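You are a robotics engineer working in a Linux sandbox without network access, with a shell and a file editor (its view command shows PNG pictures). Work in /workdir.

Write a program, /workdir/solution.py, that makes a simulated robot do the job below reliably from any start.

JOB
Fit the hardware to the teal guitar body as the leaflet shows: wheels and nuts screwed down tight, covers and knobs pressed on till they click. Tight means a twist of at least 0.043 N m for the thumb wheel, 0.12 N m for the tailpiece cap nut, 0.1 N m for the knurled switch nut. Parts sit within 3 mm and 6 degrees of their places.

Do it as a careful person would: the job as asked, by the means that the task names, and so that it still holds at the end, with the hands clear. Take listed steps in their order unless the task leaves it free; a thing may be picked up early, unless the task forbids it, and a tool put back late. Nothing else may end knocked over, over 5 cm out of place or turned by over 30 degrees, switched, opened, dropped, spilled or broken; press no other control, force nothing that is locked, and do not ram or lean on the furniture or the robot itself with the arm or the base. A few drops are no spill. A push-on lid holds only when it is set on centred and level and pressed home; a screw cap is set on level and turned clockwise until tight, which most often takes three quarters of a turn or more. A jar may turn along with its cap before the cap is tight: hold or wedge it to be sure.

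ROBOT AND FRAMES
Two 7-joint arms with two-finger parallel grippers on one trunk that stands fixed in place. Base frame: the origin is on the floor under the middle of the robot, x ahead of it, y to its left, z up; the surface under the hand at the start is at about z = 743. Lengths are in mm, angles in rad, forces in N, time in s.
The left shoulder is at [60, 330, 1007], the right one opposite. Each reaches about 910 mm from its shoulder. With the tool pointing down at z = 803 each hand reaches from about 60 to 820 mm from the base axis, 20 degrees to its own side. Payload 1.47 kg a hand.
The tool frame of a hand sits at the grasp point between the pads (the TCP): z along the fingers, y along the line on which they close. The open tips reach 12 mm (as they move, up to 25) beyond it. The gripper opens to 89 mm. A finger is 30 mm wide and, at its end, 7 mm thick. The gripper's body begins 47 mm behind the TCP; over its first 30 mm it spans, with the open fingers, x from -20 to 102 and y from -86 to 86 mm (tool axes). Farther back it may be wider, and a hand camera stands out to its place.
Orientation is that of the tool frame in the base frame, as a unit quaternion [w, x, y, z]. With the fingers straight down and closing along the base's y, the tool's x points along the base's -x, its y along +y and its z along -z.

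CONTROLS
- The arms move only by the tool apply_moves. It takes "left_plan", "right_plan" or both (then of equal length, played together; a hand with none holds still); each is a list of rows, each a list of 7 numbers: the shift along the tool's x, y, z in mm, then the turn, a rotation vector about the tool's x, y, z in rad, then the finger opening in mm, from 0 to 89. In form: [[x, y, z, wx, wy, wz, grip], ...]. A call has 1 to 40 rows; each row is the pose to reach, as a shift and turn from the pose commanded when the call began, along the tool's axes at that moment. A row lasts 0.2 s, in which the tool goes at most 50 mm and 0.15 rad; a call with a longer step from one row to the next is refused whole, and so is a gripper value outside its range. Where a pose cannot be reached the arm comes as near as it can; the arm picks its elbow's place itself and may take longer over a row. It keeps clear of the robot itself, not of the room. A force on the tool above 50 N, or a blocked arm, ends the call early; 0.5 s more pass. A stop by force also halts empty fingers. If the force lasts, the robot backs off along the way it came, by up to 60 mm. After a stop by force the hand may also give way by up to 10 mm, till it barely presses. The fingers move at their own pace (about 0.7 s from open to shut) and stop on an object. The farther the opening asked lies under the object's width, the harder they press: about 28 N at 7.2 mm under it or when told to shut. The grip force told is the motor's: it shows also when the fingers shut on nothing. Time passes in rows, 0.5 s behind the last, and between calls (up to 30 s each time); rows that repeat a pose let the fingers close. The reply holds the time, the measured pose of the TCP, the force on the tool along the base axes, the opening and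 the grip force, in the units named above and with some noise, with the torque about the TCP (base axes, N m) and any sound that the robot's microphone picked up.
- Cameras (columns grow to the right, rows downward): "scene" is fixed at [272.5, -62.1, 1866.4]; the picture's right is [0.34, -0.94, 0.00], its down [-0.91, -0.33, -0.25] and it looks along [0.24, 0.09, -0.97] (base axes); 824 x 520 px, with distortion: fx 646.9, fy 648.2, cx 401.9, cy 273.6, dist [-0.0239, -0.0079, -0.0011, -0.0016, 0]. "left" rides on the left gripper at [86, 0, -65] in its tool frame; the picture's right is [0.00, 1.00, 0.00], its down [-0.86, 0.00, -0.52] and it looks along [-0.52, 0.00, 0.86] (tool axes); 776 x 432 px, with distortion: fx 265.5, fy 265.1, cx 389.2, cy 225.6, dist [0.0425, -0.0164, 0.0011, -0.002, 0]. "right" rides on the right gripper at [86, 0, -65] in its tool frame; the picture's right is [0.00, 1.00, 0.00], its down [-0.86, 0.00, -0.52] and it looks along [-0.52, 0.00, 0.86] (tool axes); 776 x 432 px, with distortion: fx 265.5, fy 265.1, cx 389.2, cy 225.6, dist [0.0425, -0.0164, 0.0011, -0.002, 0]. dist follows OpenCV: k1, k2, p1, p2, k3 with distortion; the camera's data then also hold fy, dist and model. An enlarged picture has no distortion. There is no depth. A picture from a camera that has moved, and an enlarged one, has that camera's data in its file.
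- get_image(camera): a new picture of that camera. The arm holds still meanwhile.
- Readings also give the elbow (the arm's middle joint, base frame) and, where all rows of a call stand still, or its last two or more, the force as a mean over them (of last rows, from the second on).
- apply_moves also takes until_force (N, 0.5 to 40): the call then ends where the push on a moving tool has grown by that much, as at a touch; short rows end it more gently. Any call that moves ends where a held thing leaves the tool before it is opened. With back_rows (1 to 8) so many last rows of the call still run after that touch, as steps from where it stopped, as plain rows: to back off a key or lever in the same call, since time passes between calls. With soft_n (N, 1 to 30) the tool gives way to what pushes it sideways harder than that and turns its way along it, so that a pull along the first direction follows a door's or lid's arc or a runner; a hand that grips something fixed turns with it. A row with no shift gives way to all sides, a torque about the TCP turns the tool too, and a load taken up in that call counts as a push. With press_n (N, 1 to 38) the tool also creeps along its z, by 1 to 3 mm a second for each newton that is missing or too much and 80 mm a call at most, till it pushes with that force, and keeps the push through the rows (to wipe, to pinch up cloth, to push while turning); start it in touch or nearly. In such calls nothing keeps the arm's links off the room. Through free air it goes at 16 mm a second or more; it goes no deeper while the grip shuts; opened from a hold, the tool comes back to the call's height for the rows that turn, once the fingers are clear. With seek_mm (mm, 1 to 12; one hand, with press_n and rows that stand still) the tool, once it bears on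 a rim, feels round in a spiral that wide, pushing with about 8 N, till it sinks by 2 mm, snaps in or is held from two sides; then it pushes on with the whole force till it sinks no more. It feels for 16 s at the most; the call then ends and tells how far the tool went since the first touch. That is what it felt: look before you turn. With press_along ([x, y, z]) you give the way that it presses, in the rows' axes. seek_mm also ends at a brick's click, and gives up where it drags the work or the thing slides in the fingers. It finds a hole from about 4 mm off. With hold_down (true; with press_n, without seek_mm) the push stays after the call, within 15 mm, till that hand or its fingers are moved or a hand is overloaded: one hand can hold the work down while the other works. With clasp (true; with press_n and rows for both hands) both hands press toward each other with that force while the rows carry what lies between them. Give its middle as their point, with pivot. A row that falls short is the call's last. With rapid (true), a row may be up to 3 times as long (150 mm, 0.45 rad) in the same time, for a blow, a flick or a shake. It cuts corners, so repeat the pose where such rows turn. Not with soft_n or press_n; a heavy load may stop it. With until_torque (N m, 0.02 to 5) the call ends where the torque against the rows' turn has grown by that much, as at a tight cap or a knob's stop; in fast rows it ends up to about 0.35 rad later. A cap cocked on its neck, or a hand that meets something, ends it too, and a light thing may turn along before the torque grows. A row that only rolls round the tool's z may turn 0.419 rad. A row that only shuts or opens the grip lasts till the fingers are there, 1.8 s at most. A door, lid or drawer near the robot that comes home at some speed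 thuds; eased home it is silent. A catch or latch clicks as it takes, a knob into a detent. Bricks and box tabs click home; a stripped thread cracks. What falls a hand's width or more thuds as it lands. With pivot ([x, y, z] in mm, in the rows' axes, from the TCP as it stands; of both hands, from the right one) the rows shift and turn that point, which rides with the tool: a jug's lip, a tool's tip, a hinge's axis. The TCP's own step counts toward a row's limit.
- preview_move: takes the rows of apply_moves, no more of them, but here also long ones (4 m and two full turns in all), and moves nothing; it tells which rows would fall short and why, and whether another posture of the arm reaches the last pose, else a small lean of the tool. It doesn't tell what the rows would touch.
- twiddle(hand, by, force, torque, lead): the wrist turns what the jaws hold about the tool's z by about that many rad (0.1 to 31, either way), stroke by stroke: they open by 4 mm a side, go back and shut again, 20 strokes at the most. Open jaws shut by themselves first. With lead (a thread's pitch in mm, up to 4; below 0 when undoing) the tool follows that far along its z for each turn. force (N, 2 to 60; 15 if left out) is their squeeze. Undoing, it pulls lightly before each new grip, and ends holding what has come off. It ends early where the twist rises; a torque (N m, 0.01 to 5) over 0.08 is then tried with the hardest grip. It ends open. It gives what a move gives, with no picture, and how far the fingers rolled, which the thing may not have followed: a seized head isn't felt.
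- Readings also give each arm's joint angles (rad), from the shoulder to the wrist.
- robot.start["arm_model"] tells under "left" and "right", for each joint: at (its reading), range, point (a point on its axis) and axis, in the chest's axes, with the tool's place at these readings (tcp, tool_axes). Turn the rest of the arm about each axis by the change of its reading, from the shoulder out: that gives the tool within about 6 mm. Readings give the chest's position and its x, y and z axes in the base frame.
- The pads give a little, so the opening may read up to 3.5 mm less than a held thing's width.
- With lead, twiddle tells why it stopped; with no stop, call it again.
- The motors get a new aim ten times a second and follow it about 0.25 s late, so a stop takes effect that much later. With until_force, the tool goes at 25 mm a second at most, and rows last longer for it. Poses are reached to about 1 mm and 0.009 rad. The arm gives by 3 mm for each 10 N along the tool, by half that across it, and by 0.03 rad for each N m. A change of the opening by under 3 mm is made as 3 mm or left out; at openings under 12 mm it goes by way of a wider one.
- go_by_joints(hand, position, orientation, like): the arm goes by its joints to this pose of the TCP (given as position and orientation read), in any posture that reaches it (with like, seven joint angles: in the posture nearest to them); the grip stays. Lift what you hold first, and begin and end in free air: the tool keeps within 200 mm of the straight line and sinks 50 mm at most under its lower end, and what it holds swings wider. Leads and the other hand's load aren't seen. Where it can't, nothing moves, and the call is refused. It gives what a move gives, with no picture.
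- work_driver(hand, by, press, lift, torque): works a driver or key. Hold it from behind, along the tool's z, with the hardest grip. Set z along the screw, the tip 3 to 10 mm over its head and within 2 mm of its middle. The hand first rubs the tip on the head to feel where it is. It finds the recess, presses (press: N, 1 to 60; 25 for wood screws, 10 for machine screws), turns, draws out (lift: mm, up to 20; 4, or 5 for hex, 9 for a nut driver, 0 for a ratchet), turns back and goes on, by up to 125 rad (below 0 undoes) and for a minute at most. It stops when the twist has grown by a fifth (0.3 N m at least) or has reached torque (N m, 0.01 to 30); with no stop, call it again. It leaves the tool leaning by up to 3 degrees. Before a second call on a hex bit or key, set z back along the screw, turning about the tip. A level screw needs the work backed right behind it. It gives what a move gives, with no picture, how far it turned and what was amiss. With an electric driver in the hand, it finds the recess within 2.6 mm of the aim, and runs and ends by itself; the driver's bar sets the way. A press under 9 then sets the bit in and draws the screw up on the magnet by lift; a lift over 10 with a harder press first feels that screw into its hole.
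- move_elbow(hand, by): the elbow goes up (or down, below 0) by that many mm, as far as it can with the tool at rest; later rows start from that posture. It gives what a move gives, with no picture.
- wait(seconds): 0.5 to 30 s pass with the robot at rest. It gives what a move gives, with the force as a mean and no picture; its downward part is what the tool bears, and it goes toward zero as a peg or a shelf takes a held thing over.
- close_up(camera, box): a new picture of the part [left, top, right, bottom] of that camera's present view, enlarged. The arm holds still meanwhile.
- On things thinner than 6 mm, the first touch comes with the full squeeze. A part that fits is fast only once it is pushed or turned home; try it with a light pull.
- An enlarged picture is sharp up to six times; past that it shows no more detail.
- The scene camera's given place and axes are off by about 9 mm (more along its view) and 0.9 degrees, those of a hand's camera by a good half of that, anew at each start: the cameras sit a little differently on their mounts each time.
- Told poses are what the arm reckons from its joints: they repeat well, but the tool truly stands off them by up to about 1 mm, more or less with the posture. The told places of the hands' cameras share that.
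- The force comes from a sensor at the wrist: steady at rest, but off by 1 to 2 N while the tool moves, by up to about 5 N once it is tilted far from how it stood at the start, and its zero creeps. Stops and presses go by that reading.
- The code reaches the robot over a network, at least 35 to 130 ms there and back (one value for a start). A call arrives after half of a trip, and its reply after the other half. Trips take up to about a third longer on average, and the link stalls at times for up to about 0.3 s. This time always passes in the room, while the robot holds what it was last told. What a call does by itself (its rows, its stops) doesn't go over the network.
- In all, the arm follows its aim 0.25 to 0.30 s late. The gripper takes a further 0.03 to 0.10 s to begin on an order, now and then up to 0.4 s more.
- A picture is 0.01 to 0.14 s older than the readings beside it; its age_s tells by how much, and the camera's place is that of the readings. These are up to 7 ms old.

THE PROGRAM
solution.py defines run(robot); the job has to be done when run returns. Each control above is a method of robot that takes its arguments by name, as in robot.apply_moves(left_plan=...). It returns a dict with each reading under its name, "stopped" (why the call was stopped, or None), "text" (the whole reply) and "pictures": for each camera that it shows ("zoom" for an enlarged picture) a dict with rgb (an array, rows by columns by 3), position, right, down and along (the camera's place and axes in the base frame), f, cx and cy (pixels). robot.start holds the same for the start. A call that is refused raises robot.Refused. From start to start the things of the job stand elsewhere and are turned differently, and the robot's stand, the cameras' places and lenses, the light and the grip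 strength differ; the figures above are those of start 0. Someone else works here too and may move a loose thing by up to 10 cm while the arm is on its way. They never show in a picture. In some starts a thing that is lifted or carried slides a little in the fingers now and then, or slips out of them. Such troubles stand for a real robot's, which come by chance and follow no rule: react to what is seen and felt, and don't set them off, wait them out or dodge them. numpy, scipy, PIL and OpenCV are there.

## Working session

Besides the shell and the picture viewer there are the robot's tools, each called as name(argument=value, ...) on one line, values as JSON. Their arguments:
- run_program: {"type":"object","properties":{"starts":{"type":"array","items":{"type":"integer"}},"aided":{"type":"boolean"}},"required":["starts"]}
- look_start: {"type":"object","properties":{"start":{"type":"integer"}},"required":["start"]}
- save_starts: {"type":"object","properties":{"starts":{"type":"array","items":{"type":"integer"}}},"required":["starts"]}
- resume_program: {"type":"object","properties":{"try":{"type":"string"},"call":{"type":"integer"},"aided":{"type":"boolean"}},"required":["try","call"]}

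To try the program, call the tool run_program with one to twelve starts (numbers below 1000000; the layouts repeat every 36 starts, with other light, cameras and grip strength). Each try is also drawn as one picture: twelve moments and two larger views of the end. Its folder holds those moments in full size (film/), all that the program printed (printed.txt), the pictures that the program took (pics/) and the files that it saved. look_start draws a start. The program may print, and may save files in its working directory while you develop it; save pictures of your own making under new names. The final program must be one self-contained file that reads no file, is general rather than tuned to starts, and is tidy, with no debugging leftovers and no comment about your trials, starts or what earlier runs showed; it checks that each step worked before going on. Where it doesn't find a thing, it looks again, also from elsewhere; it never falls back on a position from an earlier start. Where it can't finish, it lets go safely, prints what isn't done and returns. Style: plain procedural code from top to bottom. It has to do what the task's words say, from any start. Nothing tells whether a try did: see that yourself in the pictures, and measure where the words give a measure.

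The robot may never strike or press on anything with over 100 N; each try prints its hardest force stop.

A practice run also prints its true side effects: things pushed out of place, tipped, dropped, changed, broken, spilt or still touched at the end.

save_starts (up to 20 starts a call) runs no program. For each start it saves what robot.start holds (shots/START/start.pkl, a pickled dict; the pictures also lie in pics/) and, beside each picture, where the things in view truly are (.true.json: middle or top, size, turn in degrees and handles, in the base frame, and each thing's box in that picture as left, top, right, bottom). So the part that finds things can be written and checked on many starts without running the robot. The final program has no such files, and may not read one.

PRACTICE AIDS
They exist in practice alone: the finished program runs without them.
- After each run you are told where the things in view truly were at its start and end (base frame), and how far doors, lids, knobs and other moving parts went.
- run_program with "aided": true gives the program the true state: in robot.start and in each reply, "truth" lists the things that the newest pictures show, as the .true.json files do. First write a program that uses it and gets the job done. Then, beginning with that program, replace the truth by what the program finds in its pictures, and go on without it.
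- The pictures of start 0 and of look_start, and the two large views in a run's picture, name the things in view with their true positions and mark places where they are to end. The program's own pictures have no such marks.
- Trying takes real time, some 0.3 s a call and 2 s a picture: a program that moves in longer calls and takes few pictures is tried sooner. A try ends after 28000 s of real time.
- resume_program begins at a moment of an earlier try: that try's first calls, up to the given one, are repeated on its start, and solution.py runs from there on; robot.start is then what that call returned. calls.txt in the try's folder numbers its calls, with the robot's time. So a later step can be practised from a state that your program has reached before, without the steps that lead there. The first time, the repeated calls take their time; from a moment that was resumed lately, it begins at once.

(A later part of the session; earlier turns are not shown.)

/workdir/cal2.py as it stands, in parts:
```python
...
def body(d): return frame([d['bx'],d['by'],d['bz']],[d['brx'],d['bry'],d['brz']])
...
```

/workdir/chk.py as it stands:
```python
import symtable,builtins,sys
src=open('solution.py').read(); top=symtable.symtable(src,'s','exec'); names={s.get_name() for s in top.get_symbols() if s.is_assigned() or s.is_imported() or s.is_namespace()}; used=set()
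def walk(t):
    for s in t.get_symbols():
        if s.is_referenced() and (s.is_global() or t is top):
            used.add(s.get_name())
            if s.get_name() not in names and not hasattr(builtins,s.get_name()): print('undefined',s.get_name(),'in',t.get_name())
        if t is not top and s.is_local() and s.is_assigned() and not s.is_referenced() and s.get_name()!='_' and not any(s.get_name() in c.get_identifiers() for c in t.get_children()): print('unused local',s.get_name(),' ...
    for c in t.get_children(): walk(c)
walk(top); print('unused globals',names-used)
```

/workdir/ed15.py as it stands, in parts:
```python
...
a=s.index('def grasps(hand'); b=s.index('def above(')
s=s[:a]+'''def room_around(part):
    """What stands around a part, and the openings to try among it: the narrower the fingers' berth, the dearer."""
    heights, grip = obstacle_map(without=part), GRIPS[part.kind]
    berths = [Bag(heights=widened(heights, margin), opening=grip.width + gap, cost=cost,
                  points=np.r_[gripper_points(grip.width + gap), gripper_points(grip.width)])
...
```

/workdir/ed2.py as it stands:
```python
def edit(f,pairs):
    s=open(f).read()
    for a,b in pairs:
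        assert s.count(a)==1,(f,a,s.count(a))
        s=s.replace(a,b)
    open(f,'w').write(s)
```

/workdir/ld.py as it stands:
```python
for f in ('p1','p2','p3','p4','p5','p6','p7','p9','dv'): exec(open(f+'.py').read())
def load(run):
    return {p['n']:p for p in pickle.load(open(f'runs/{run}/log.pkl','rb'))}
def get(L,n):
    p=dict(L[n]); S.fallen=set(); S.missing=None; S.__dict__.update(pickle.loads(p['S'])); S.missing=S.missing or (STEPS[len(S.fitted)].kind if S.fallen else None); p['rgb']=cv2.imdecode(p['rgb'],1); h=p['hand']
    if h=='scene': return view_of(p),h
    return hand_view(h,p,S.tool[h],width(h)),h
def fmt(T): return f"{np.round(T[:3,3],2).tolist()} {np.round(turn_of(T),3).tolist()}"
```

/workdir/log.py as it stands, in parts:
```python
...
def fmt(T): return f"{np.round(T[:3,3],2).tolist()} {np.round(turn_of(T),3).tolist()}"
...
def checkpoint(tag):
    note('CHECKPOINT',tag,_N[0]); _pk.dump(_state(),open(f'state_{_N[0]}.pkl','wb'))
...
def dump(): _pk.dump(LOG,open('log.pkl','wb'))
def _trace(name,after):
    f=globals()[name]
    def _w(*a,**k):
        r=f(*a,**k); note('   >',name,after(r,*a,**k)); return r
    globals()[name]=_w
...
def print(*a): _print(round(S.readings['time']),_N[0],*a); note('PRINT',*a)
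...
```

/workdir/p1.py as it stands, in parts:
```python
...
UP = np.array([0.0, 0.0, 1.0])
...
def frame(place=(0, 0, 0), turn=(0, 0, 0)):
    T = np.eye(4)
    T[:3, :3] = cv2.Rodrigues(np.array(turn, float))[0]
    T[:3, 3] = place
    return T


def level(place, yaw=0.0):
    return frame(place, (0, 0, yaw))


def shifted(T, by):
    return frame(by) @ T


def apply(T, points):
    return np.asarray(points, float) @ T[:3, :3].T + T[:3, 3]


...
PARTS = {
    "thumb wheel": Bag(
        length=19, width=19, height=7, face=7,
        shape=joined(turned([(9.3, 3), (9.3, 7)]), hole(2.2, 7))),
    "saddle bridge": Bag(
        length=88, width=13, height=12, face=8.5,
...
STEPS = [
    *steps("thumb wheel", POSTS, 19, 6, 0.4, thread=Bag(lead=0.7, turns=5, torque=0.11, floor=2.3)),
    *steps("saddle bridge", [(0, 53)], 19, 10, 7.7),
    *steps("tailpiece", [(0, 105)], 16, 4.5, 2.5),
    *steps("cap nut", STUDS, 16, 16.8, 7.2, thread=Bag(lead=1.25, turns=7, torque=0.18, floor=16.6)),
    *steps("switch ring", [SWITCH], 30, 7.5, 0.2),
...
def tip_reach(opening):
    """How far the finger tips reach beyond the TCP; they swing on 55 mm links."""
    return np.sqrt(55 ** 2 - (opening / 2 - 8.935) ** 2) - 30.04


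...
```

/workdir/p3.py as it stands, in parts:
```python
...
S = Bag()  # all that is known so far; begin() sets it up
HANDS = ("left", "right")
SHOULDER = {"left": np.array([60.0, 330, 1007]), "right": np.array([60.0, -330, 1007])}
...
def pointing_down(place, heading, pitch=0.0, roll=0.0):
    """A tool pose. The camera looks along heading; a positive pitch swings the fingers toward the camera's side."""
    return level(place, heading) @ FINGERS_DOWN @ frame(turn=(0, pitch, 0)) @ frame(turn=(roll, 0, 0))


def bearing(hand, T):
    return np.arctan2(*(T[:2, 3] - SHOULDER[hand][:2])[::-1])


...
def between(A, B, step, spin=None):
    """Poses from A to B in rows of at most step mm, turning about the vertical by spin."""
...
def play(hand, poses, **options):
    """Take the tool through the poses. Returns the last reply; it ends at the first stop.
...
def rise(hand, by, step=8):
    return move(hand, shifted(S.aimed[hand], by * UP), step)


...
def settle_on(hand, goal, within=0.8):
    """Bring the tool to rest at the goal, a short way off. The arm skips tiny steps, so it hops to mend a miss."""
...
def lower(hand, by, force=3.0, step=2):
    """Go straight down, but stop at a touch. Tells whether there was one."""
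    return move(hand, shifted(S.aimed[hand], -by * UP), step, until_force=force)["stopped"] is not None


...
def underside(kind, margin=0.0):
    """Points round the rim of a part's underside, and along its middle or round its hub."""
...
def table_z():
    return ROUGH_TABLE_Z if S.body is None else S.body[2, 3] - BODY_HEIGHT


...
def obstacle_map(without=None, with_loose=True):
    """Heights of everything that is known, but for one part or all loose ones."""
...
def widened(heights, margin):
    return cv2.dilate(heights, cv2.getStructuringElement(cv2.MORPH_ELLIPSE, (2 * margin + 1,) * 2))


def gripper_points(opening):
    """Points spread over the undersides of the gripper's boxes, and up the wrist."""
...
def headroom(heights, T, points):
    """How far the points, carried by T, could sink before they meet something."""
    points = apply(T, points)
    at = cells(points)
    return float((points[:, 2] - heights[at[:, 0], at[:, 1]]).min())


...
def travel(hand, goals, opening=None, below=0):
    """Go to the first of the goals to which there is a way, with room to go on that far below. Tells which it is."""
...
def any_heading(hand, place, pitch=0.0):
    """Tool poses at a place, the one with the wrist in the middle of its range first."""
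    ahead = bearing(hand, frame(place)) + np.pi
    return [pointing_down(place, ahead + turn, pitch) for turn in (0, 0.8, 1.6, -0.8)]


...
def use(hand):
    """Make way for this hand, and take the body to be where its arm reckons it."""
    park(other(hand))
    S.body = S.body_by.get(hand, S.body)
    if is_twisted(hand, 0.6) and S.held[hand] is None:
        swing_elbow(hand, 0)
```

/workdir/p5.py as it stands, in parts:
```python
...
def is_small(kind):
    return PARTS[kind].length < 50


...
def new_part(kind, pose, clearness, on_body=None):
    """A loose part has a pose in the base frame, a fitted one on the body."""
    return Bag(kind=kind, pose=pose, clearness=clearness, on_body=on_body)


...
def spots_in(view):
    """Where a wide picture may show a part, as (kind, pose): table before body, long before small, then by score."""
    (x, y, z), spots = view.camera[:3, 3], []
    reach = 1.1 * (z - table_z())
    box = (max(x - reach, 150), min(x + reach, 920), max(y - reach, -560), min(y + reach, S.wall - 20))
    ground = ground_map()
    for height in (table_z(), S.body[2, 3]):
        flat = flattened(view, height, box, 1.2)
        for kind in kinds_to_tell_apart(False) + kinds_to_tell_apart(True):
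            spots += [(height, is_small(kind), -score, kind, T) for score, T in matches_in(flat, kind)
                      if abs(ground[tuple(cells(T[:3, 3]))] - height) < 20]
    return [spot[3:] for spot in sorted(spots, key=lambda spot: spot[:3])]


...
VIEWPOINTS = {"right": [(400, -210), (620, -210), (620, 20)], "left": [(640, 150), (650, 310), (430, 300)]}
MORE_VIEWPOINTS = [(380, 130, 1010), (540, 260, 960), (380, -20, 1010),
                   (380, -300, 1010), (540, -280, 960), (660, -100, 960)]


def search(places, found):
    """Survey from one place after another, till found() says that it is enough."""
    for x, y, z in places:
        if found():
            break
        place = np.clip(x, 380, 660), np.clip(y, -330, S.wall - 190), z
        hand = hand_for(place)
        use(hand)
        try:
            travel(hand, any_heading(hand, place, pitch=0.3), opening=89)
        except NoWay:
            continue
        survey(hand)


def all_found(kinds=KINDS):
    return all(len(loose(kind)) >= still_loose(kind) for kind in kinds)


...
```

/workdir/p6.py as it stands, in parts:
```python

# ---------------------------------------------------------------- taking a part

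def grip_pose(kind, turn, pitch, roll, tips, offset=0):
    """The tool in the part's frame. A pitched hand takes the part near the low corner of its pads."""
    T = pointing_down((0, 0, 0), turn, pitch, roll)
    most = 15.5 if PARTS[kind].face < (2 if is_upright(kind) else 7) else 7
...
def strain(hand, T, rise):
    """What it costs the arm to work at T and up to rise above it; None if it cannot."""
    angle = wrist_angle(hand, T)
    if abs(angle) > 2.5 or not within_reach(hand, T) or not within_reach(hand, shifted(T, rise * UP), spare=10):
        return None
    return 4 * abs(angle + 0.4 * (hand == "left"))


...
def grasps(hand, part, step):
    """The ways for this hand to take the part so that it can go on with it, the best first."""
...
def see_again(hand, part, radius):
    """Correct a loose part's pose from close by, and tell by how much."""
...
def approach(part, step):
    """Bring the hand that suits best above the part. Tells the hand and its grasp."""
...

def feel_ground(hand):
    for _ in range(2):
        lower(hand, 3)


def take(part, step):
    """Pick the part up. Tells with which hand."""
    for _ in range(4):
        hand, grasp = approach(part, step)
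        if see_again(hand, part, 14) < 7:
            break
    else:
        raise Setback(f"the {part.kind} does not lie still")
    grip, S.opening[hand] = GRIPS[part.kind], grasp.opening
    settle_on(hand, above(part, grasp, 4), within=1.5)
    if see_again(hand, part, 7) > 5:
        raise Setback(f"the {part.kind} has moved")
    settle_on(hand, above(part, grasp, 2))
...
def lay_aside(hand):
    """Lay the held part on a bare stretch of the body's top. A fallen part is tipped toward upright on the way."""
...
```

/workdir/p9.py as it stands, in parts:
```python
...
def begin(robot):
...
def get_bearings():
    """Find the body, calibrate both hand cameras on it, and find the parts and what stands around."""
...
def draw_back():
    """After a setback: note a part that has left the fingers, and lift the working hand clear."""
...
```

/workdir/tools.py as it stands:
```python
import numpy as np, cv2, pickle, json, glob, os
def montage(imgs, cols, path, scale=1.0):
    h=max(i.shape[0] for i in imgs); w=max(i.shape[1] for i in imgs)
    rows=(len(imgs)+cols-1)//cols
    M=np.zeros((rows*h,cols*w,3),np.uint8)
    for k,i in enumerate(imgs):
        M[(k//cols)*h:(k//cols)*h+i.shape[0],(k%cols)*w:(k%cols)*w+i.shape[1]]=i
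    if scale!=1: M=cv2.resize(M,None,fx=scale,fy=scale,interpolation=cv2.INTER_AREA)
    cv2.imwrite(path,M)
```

save_starts(starts=[20,21,22,23,24,25,26,27,28,29,30,31,57,58])

```text
shots/20: start.pkl, pics/000_scene.true.json, pics/000_right.true.json, pics/000_left.true.json
shots/21: start.pkl, pics/000_scene.true.json, pics/000_right.true.json, pics/000_left.true.json
shots/22: start.pkl, pics/000_scene.true.json, pics/000_right.true.json, pics/000_left.true.json
shots/23: start.pkl, pics/000_scene.true.json, pics/000_right.true.json, pics/000_left.true.json
shots/24: start.pkl, pics/000_scene.true.json, pics/000_right.true.json, pics/000_left.true.json
shots/25: start.pkl, pics/000_scene.true.json, pics/000_right.true.json, pics/000_left.true.json
shots/26: start.pkl, pics/000_scene.true.json, pics/000_right.true.json, pics/000_left.true.json
shots/27: start.pkl, pics/000_scene.true.json, pics/000_right.true.json, pics/000_left.true.json
shots/28: start.pkl, pics/000_scene.true.json, pics/000_right.true.json, pics/000_left.true.json
shots/29: start.pkl, pics/000_scene.true.json, pics/000_right.true.json, pics/000_left.true.json
shots/30: start.pkl, pics/000_scene.true.json, pics/000_right.true.json, pics/000_left.true.json
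shots/31: start.pkl, pics/000_scene.true.json, pics/000_right.true.json, pics/000_left.true.json
shots/57: start.pkl, pics/000_scene.true.json, pics/000_right.true.json, pics/000_left.true.json
shots/58: start.pkl, pics/000_scene.true.json, pics/000_right.true.json, pics/000_left.true.json
```

```bash
cd /workdir && cat > t67.py <<'EOF'
import json,glob,numpy as np
rows=[]
for s in list(range(32))+[57,58]:
    th={}
    for f in glob.glob(f'shots/{s}/pics/*.true.json'):
        for t in json.load(open(f))['things']:
            if 'centre' in t: th[(t['name'],tuple(t['centre']))]=t
    for t in th.values():
        x,y,z=t['centre']; d=min(np.hypot(x-60,y-330),np.hypot(x-60,y+330))
        sy=330 if y>0 else -330
        rel=(t.get('yaw',0)-np.degrees(np.arctan2(y-sy,x-60))+90)%180-90
        rows.append((d,s,t['name'],t['centre'],t.get('yaw'),round(rel)))
    if s in (0,21): print(s,sorted({t['name'] for t in th.values()}))
for r in sorted(rows,key=lambda r:-r[0])[:32]: print(round(r[0]),*r[1:])
print('min x',sorted(rows,key=lambda r:r[3][0])[:3])
print('max y',sorted(rows,key=lambda r:-r[3][1])[:5])
print('min y',sorted(rows,key=lambda r:r[3][1])[:3])
EOF
python t67.py; cat dv.py | head -60
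```

```text
0 ['black knob', 'gold knob', 'knurled switch nut', 'saddle bridge', 'soapbar cover', 'soapbar pickup', 'switch ring', 'tailpiece', 'tailpiece cap nut', 'thumb wheel']
21 ['black knob', 'gold knob', 'knurled switch nut', 'saddle bridge', 'soapbar cover', 'soapbar pickup', 'switch ring', 'tailpiece', 'tailpiece cap nut', 'thumb wheel']
858 21 soapbar cover [911.0, 222.0, 747.0] -103.0 84
858 57 soapbar cover [911.0, 222.0, 747.0] -103.0 84
823 24 saddle bridge [883.0, 306.0, 746.0] 57.0 59
815 22 tailpiece [872.0, 265.0, 746.0] -12.0 -7
815 58 tailpiece [872.0, 265.0, 746.0] -12.0 -7
772 10 soapbar cover [821.0, 198.0, 747.0] 87.0 -83
766 30 saddle bridge [812.0, 186.0, 746.0] 79.0 90
764 31 soapbar cover [824.0, 310.0, 747.0] -167.0 14
763 13 soapbar cover [823.0, 311.0, 747.0] -35.0 -34
753 26 soapbar cover [812.0, -293.0, 747.0] 65.0 62
751 26 tailpiece [808.0, 265.0, 746.0] -61.0 -56
745 21 tailpiece cap nut [797.0, 220.0, 747.0] -98.0 -90
745 57 tailpiece cap nut [797.0, 220.0, 747.0] -98.0 -90
744 13 gold knob [801.0, 393.0, 747.0] -87.0 88
742 14 soapbar cover [801.0, 292.0, 747.0] -146.0 37
740 19 thumb wheel [729.0, 14.0, 743.0] 90.0 -65
737 25 thumb wheel [731.0, 26.0, 743.0] 88.0 -68
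735 24 thumb wheel [788.0, 232.0, 743.0] -164.0 24
733 18 thumb wheel [775.0, 167.0, 743.0] 166.0 -1
731 19 soapbar cover [791.0, -306.0, 747.0] 95.0 -87
731 25 tailpiece cap nut [763.0, 131.0, 747.0] 129.0 -35
731 17 tailpiece cap nut [790.0, 300.0, 747.0] -87.0 -85
728 9 soapbar cover [786.0, 390.0, 747.0] 41.0 36
728 29 soapbar cover [780.0, 221.0, 747.0] -21.0 -12
728 5 tailpiece cap nut [772.0, 178.0, 747.0] 39.0 51
726 22 soapbar cover [786.0, -321.0, 747.0] -100.0 79
726 58 soapbar cover [786.0, -321.0, 747.0] -100.0 79
726 28 saddle bridge [773.0, 194.0, 746.0] 108.0 -61
722 30 soapbar cover [780.0, 278.0, 747.0] 28.0 32
718 27 tailpiece cap nut [772.0, 237.0, 747.0] -141.0 46
718 15 tailpiece cap nut [770.0, 226.0, 747.0] -96.0 -88
716 8 tailpiece [756.0, 163.0, 746.0] 23.0 36
min x [(np.float64(286.16254122438875), 27, 'black knob', [243.0, 110.0, 747.0], 162.0, 32), (np.float64(308.8041450499005), 11, 'thumb wheel', [244.0, -82.0, 743.0], 81.0, 28), (np.float64(317.705838788021), 11, 'black knob', [244.0, 71.0, 747.0], 114.0, -11)]
max y [(np.float64(485.432796584656), 24, 'thumb wheel', [522.0, 479.0, 743.0], 30.0, 12), (np.float64(500.96007824975436), 31, 'tailpiece', [541.0, 470.0, 746.0], 176.0, -20), (np.float64(500.6815355093495), 13, 'tailpiece', [541.0, 469.0, 746.0], -117.0, 47), (np.float64(407.65303874741323), 15, 'black knob', [445.0, 464.0, 747.0], 59.0, 40), (np.float64(416.21388732237176), 22, 'saddle bridge', [457.0, 455.0, 746.0], -54.0, -71)]
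min y [(np.float64(314.1623783969048), 8, 'soapbar pickup', [363.0, -413.0, 751.0], 100.0, -65), (np.float64(370.7344062802912), 19, 'soapbar pickup', [422.0, -410.0, 751.0], 103.0, -65), (np.float64(709.6618913257214), 3, 'soapbar cover', [766.0, -402.0, 747.0], -65.0, -59)]
import pickle, time, sys
from tools import montage
def lite(rgb): return (255*(rgb[:,:,::-1]/255.)**.7).astype(np.uint8).copy()
def draw(v,m,T,img=None,col=(0,255,0)):
    img=lite(v.rgb) if img is None else img
    for u in project(v,apply(T,seen_edges(v,m,T)[:,:3])): cv2.circle(img,(int(u[0]*8),int(u[1]*8)),7,col,-1,cv2.LINE_AA,3)
    return img
def tool_of(r,h):
    w,x,y,z=r[h+'_orientation']; return frame(r[h+'_position'],Rotation.from_quat([x,y,z,w]).as_rotvec())
```

```bash
cd /workdir && ls runs/041_start31/pics | grep png | sed -n '1,400p' | tr '\n' ' ' | cut -c1-300; echo; ls runs/041_start31/pics | wc -l; ls runs/041_start31/film; cat tools.py; python - <<'EOF'
import json,glob,re
calls=[l.split() for l in open('/workdir/runs/041_start31/calls.txt')]
fs=sorted(glob.glob('/workdir/runs/041_start31/pics/*.json'))
print(len(fs)); print(open(fs[-1]).read()[:700])
EOF
```

```text
000_left.png 000_right.png 000_scene.png 007_zoom.png 009_zoom.png 012_zoom.png 015_zoom.png 026_right.png 027_zoom.png 028_zoom.png 030_zoom.png 031_zoom.png 032_zoom.png 033_zoom.png 034_zoom.png 035_zoom.png 036_zoom.png 037_zoom.png 038_zoom.png 039_zoom.png 041_zoom.png 042_zoom.png 043_zoom.pn

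588
00_0s.png
01_51s.png
02_85s.png
03_137s.png
04_200s.png
05_359s.png
06_509s.png
07_780s.png
08_958s.png
09_1205s.png
10_1409s.png
11_1675s.png
import numpy as np, cv2, pickle, json, glob, os
def montage(imgs, cols, path, scale=1.0):
    h=max(i.shape[0] for i in imgs); w=max(i.shape[1] for i in imgs)
    rows=(len(imgs)+cols-1)//cols
    M=np.zeros((rows*h,cols*w,3),np.uint8)
    for k,i in enumerate(imgs):
        M[(k//cols)*h:(k//cols)*h+i.shape[0],(k%cols)*w:(k%cols)*w+i.shape[1]]=i
    if scale!=1: M=cv2.resize(M,None,fx=scale,fy=scale,interpolation=cv2.INTER_AREA)
    cv2.imwrite(path,M)
294
{"position": [469.6, 5.8, 906.9], "right": [-0.2575, -0.9663, -0.0032], "down": [-0.8278, 0.2189, 0.5165], "along": [-0.4984, 0.1356, -0.8563], "f": 1137.3, "cx": 375.4, "cy": 54.4, "age_s": 0.096}
```

View /workdir/runs/041_start31/film.png

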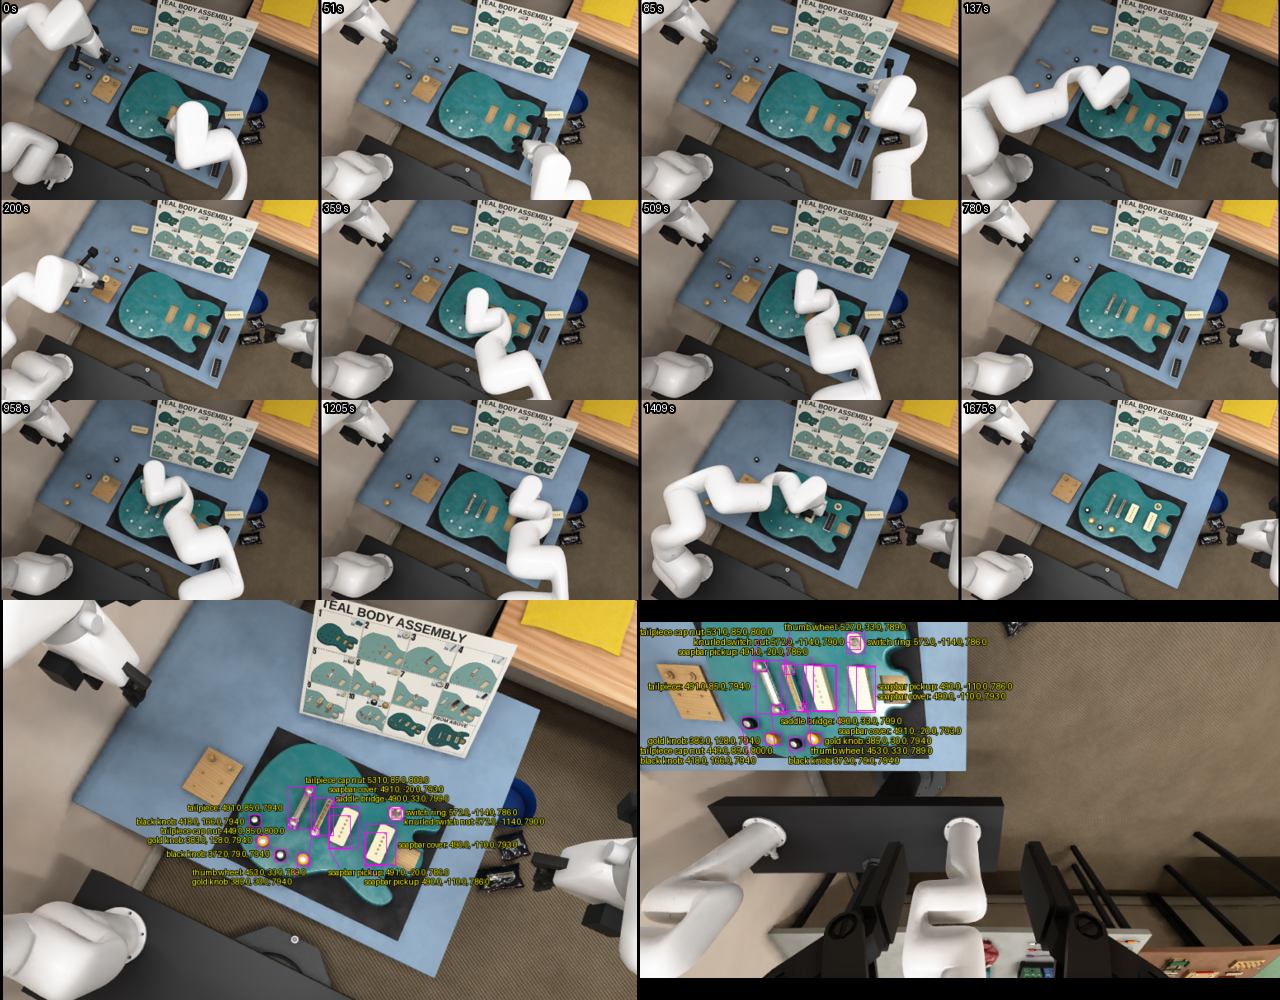

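```bash
cd /workdir && python - <<'EOF'
import json,glob,re,os
R='/workdir/runs/041_start31'
pics={int(os.path.basename(f)[:3]):f for f in glob.glob(R+'/pics/*.json')}
prev=0
for l in open(R+'/calls.txt'):
    n,t,_,name=l.split()[:4]; n=int(n); t=float(t)
    if 1230<t<1460:
        s=f'{n}:{name[:5]}({t-prev:.1f})'
        if n in pics:
            d=json.load(open(pics[n])); s+=str([round(x) for x in d['position']])+'\n'
        print(s,end=' ')
    prev=t
EOF
```

```text
457:twidd(26.6) 458:apply(1.7) 459:apply(1.0) 460:apply(4.6) 461:get_i(0.2)[655, -137, 914]
 462:close(0.4)[655, -137, 914]
 463:apply(3.6) 464:close(0.1)[655, -138, 906]
 465:apply(1.8) 466:close(0.1) 467:apply(1.2) 468:apply(1.2) 469:apply(1.9) 470:apply(1.8)[655, -138, 915]
 471:apply(1.0)[655, -138, 915]
 472:apply(1.5) 473:apply(4.8)[598, 308, 891]
 474:get_i(0.1) 475:close(0.3)[597, 308, 854]
 476:apply(1.2) 477:close(0.2) 478:apply(1.1) 479:apply(2.3) 480:apply(1.1) 481:apply(1.6) 482:apply(1.6)[656, -138, 917]
 483:get_i(0.1)[656, -138, 917]
 484:close(0.4) 485:apply(3.1) 486:close(0.1)[654, -137, 910]
 487:apply(2.0) 488:close(0.1) 489:apply(1.2) 490:apply(1.9) 491:apply(1.0) 492:apply(1.1) 493:apply(1.4) 494:apply(3.2) 495:get_i(0.2) 496:close(0.4)[655, -91, 916]
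 497:apply(1.2)[655, -91, 916]
 498:close(0.1) 499:apply(1.2) 500:apply(1.2) 501:apply(1.4) 502:apply(1.2) 503:apply(1.2) 504:apply(1.1) 505:apply(1.1) 506:close(0.1) 507:apply(1.1) 508:apply(1.3) 509:apply(1.4) 510:apply(1.2) 511:apply(1.9) 512:apply(1.1) 513:apply(1.7) 514:apply(1.5) 515:get_i(0.1) 516:close(0.5) 517:apply(4.0)[656, -91, 918]
 518:apply(4.5)[656, -91, 918]
 519:close(0.3) 520:apply(1.6)[446, -285, 892]
 521:close(0.2) 522:apply(1.1)[445, -286, 856]
 523:apply(1.8) 524:apply(1.8) 525:apply(1.1) 526:apply(1.6) 527:apply(1.6) 528:apply(1.2) 529:apply(1.4) 530:close(0.2)[577, -19, 900]
 531:apply(1.8)[578, -19, 900]
 532:close(0.2) 533:apply(1.6)[578, -20, 892]
 534:close(0.1) 535:apply(1.2) 536:apply(1.9) 537:apply(1.5) 538:apply(1.1) 539:apply(1.5) 540:apply(7.4)[578, -20, 900]
 541:get_i(0.1)[578, -20, 900]
 542:close(0.5) 543:apply(1.4)[598, -275, 892]
 544:close(0.1) 545:apply(1.5)[598, -277, 856]
 546:apply(1.3) 547:apply(1.1) 548:apply(1.1) 549:apply(1.1) 550:close(0.2) 551:apply(1.1) 552:apply(1.3)[577, -110, 900]
 553:apply(1.2)[577, -110, 900]
 554:apply(1.2) 555:apply(1.0)[577, -108, 892]
 556:apply(1.1) 557:close(0.1) 558:apply(1.5) 559:apply(1.2) 560:apply(1.3) 561:apply(1.2) 562:apply(1.1) 563:apply(1.1)[577, -110, 892]
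 564:close(0.1) 565:apply(1.2) 566:apply(1.2) 567:apply(1.2) 568:apply(1.3) 569:apply(1.1) 570:apply(1.0) 571:close(0.1) 572:apply(1.3)[578, -109, 899]
 573:apply(1.2)[578, -109, 899]
 574:apply(1.3) 575:apply(1.2) 576:apply(1.0)[783, 388, 884]
 577:apply(1.1) 578:close(0.1)[783, 388, 848]
 579:apply(1.2) 580:apply(1.3) 581:apply(1.2) 582:apply(1.3) 583:apply(1.4) 584:apply(1.2) 585:apply(1.3) 586:apply(1.4) 587:apply(1.1)[784, 389, 883]
 588:apply(1.2) 589:apply(1.4)[792, 398, 871]
 590:apply(1.9) 591:apply(1.8) 592:apply(1.9)[792, 397, 835]
 593:apply(1.7) 594:apply(1.5) 595:get_i(0.1) 596:close(0.5) 597:apply(4.4) 598:apply(3.6) 599:close(0.2)[584, -21, 895]
 600:apply(2.0)[584, -21, 895]
 601:close(0.1) 602:apply(1.3)[584, -19, 892]
 603:apply(1.9) 604:apply(1.6) 605:apply(1.0) 606:apply(1.5) 607:apply(4.2) 608:get_i(0.2)[586, -17, 888]
 609:close(0.5) 610:apply(1.1) 611:close(0.2) 612:apply(1.1) 613:apply(1.3) 614:apply(1.2) 615:apply(1.3)[585, -17, 888]
 616:apply(2.5) 617:apply(1.2) 618:apply(1.9) 619:apply(1.5) 620:apply(1.6) 621:apply(1.6) 622:get_i(0.1)[586, -15, 891]
 623:close(0.5) 624:apply(4.2) 625:apply(3.6) 
```

```bash
cd /workdir && python - <<'EOF'
import cv2,glob,json,numpy as np
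from tools import montage
R='runs/041_start31/pics/'
ims=[]
for n in (576,578,587,589,592,599):
    f=glob.glob(R+f'{n:03d}_*.png')[0]; im=cv2.imread(f); d=json.load(open(f[:-4]+'.json'))
    print(n,d)
    im=(255*(im/255.)**.7).astype(np.uint8); cv2.putText(im,str(n),(10,30),0,1,(0,255,255),2); ims.append(im)
montage(ims,3,'tmp/a.png',0.6)
EOF
```

```text
576 {'position': [783.4, 387.7, 884.1], 'right': [0.943, 0.2299, 0.2407], 'down': [0.0829, -0.8625, 0.4992], 'along': [0.3223, -0.4508, -0.8324], 'f': 587.2, 'cx': 431.5, 'cy': 232.6, 'age_s': 0.097}
578 {'position': [783.4, 388.2, 848.1], 'right': [0.9428, 0.2319, 0.2395], 'down': [0.0826, -0.8586, 0.5059], 'along': [0.323, -0.4572, -0.8287], 'f': 568.4, 'cx': 390.9, 'cy': 157.3, 'age_s': 0.095}
587 {'position': [784.5, 388.8, 883.0], 'right': [0.9462, 0.2254, 0.2324], 'down': [0.0797, -0.8578, 0.5076], 'along': [0.3138, -0.4618, -0.8296], 'f': 584.4, 'cx': 429.2, 'cy': 233.6, 'age_s': 0.112}
589 {'position': [791.7, 397.6, 871.1], 'right': [0.9358, 0.2652, 0.2323], 'down': [0.0655, -0.7782, 0.6246], 'along': [0.3464, -0.5693, -0.7456], 'f': 581.8, 'cx': 425.8, 'cy': 284.2, 'age_s': 0.086}
592 {'position': [791.9, 397.1, 834.6], 'right': [0.9358, 0.2652, 0.2323], 'down': [0.0656, -0.7784, 0.6244], 'along': [0.3464, -0.5692, -0.7457], 'f': 581.4, 'cx': 378.4, 'cy': 187.1, 'age_s': 0.084}
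599 {'position': [584.1, -20.6, 894.7], 'right': [0.0041, -1.0, -0.0013], 'down': [-0.7714, -0.0039, 0.6364], 'along': [-0.6364, -0.0017, -0.7714], 'f': 265.5, 'cx': 389.2, 'cy': 225.6, 'fy': 265.1, 'dist': [0.0425, -0.0164, 0.0011, -0.002, 0], 'model': 'radial', 'age_s': 0.096}
```

View /workdir/tmp/a.png

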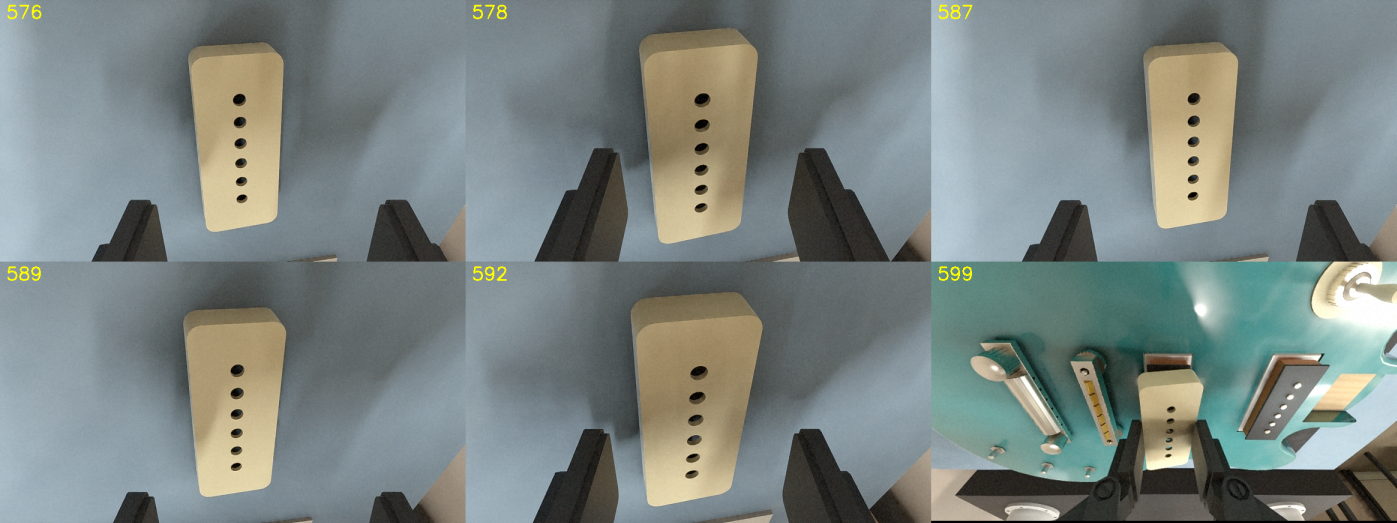

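```bash
cd /workdir && python - <<'EOF'
from ed2 import edit
edit('p5.py',[
("min(x + reach, 920)","min(x + reach, 1000)"),
("""MORE_VIEWPOINTS = [(380, 130, 1010), (540, 260, 960), (380, -20, 1010),
                   (380, -300, 1010), (540, -280, 960), (660, -100, 960)]
""","""MORE_VIEWPOINTS = [(730, 300, 980), (380, 130, 1010), (540, 260, 960), (380, -20, 1010),
                   (730, -330, 980), (380, -300, 1010), (540, -280, 960), (660, -100, 960)]
"""),
("""        place = np.clip(x, 380, 660), np.clip(y, -330, S.wall - 190), z
""","""        far = x > 700 and abs(y - S.body[1, 3] - 20) > 200  # the leaflet stands in between
        place = np.clip(x, 380, 730 if far else 660), np.clip(y, -330, S.wall - 190), z
"""),
("any_heading(hand, place, pitch=0.3), opening=89)","any_heading(hand, place, pitch=0.65 if far else 0.3), opening=89)"),
])
edit('p6.py',[
('''def feel_ground(hand):
''','''def stretch(hand, T):
    return norm(T[:2, 3] - SHOULDER[hand][:2])


def fingers_on(hand, part, pitch):
    """The tool pose that leans outward and rests the low corners of the shut pads on the part's top."""
    T = pointing_down((0, 0, 0), bearing(hand, part.pose) + np.pi, pitch)
    return shifted(T, apply(part.pose, PARTS[part.kind].height * UP) - apply(T, (-14, 0, tip_reach(SHUT) - 1)))


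def free_slide(hand, part, tool):
    """The shift that brings the part nearest to the hand's shoulder without touching anything."""
    heights, slides = widened(obstacle_map(without=part), 3), [np.zeros(3)]
    points = np.r_[apply(part.pose, underside(part.kind)) + 1.5 * UP, apply(tool, gripper_points(SHUT))]
    for turn in (0, -0.3, -0.6) if hand == "right" else (0, -0.3, 0.3, -0.6, 0.6):  # not toward the table's open edge
        for length in range(10, 200, 10):
            slide = length * np.array([-np.cos(turn), -np.sin(turn), 0])
            if headroom(heights, frame(slide), points) < 0 or stretch(hand, shifted(part.pose, slide)) < 680:
                break
            slides.append(slide)
    return min(slides, key=lambda slide: stretch(hand, shifted(part.pose, slide)) + 0.3 * norm(slide))


def draw_nearer(part):
    """Slide a part that lies too far out for a sure grasp toward the robot, under the finger tips."""
    hand = min(HANDS, key=lambda one: stretch(one, part.pose))
    pitches = [pitch for pitch in (0.6, 0.75, 0.9, 1.05) if strain(hand, fingers_on(hand, part, pitch), 50) is not None]
    if stretch(hand, part.pose) < (790 if is_small(part.kind) else 745) or not pitches:
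        return
    if norm(free_slide(hand, part, fingers_on(hand, part, pitches[0]))) < 30:
        return
    use(hand)
    k = travel(hand, [shifted(fingers_on(hand, part, pitch), 40 * UP) for pitch in pitches], opening=60, below=40)
    see_again(hand, part, 14)
    tool, S.opening[hand] = fingers_on(hand, part, pitches[k]), SHUT
    slide = free_slide(hand, part, tool)
    settle_on(hand, shifted(tool, 4 * UP), within=1.5)
    lower(hand, 7)
    start = S.aimed[hand]
    play(hand, [start] * 4 + between(start, shifted(start, slide), 7), press_n=8, press_along=(-start[2, :3]).tolist())
    part.pose = shifted(part.pose, (S.tool[hand] - start)[:3, 3] * (1, 1, 0))
    rise(hand, 40)


def feel_ground(hand):
'''),
('''    for _ in range(4):
        hand, grasp = approach(part, step)
''','''    draw_nearer(part)
    for _ in range(4):
        hand, grasp = approach(part, step)
'''),
('''# ---------------------------------------------------------------- taking a part
''','''# ---------------------------------------------------------------- taking a part

SHUT = 2  # an opening at which the fingers act as one

'''),
])
EOF
cat > e28.py <<'EOF'


_trace('free_slide',lambda r,h,p,t:f'{r.round()} {p.kind} {fmt(p.pose)}')
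def far_test():
    for part in sorted(S.loose,key=lambda p:-min(stretch(h,p.pose) for h in HANDS))[:2]:
        if min(stretch(h,part.pose) for h in HANDS)<745 or is_small(part.kind): continue
        step=next(s for s in STEPS if s.kind==part.kind)
        print('FAR',part.kind,fmt(part.pose))
        try:
            hand=take(part,step); print('taken',fmt(part.pose)); lay_aside(hand)
        except Setback as why: print('SETBACK',why); draw_back()
def go(robot):
    begin(robot); get_bearings(); checkpoint('bearings'); print(len(S.loose),'found',all_found()); dump()
    far_test()
EOF
./mk log.py e28.py && python chk.py | grep undefined; awk 'length>120' p?.py
cat > t68.py <<'EOF'
exec(open('ld.py').read())
import glob
f=sorted(glob.glob('runs/039_start48/state_*.pkl'),key=lambda s:int(s.split('_')[-1][:-4]))[0]
S.__dict__.update(pickle.load(open(f,'rb')))
print(fmt(S.body),fmt(S.leaflet),S.wall)
for kind,(x,y,yaw) in (('cover',(911,262,-13)),('tailpiece',(872,265,-102)),('saddle bridge',(883,306,-33)),('cover',(925,262,90)),('cap nut',(900,300,0))):
    p=new_part(kind,level((x,y,table_z()),np.radians(yaw)),1); S.loose=[p]
    hand='left'
    pitches=[q for q in (0.45,0.6,0.75,0.9,1.05) if strain(hand,fingers_on(hand,p,q),50) is not None]
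    print(kind,stretch(hand,p.pose),pitches,pitches and free_slide(hand,p,fingers_on(hand,p,pitches[0])))
    step=next(s for s in STEPS if s.kind==kind)
    print([(round(g.cost),g.pitch) for g in grasps(hand,p,step)])
EOF
python t68.py
```

```text
[439.55, -119.09, 784.16] [0.007, 0.002, 0.0] [693.55, -99.09, 738.76] [0.0, 0.0, -0.04] 497.87487130592905
cover 853.7124808739767 [0.75, 0.9, 1.05] [-170.   -0.    0.]
[(142, np.float64(0.6))]
tailpiece 814.5974465955562 [0.6, 0.75, 0.9, 1.05] [-130.   -0.    0.]
[]
saddle bridge 823.3498648812666 [0.6, 0.75, 0.9, 1.05] [-143.30047337   44.328031      0.        ]
[(132, np.float64(0.6)), (226, np.float64(0.45))]
cover 867.6687155821627 [0.9, 1.05] [-181.51393293   56.14883927    0.        ]
[]
cap nut 840.535543567314 [0.75, 0.9, 1.05] [-160.   -0.    0.]
[]
```

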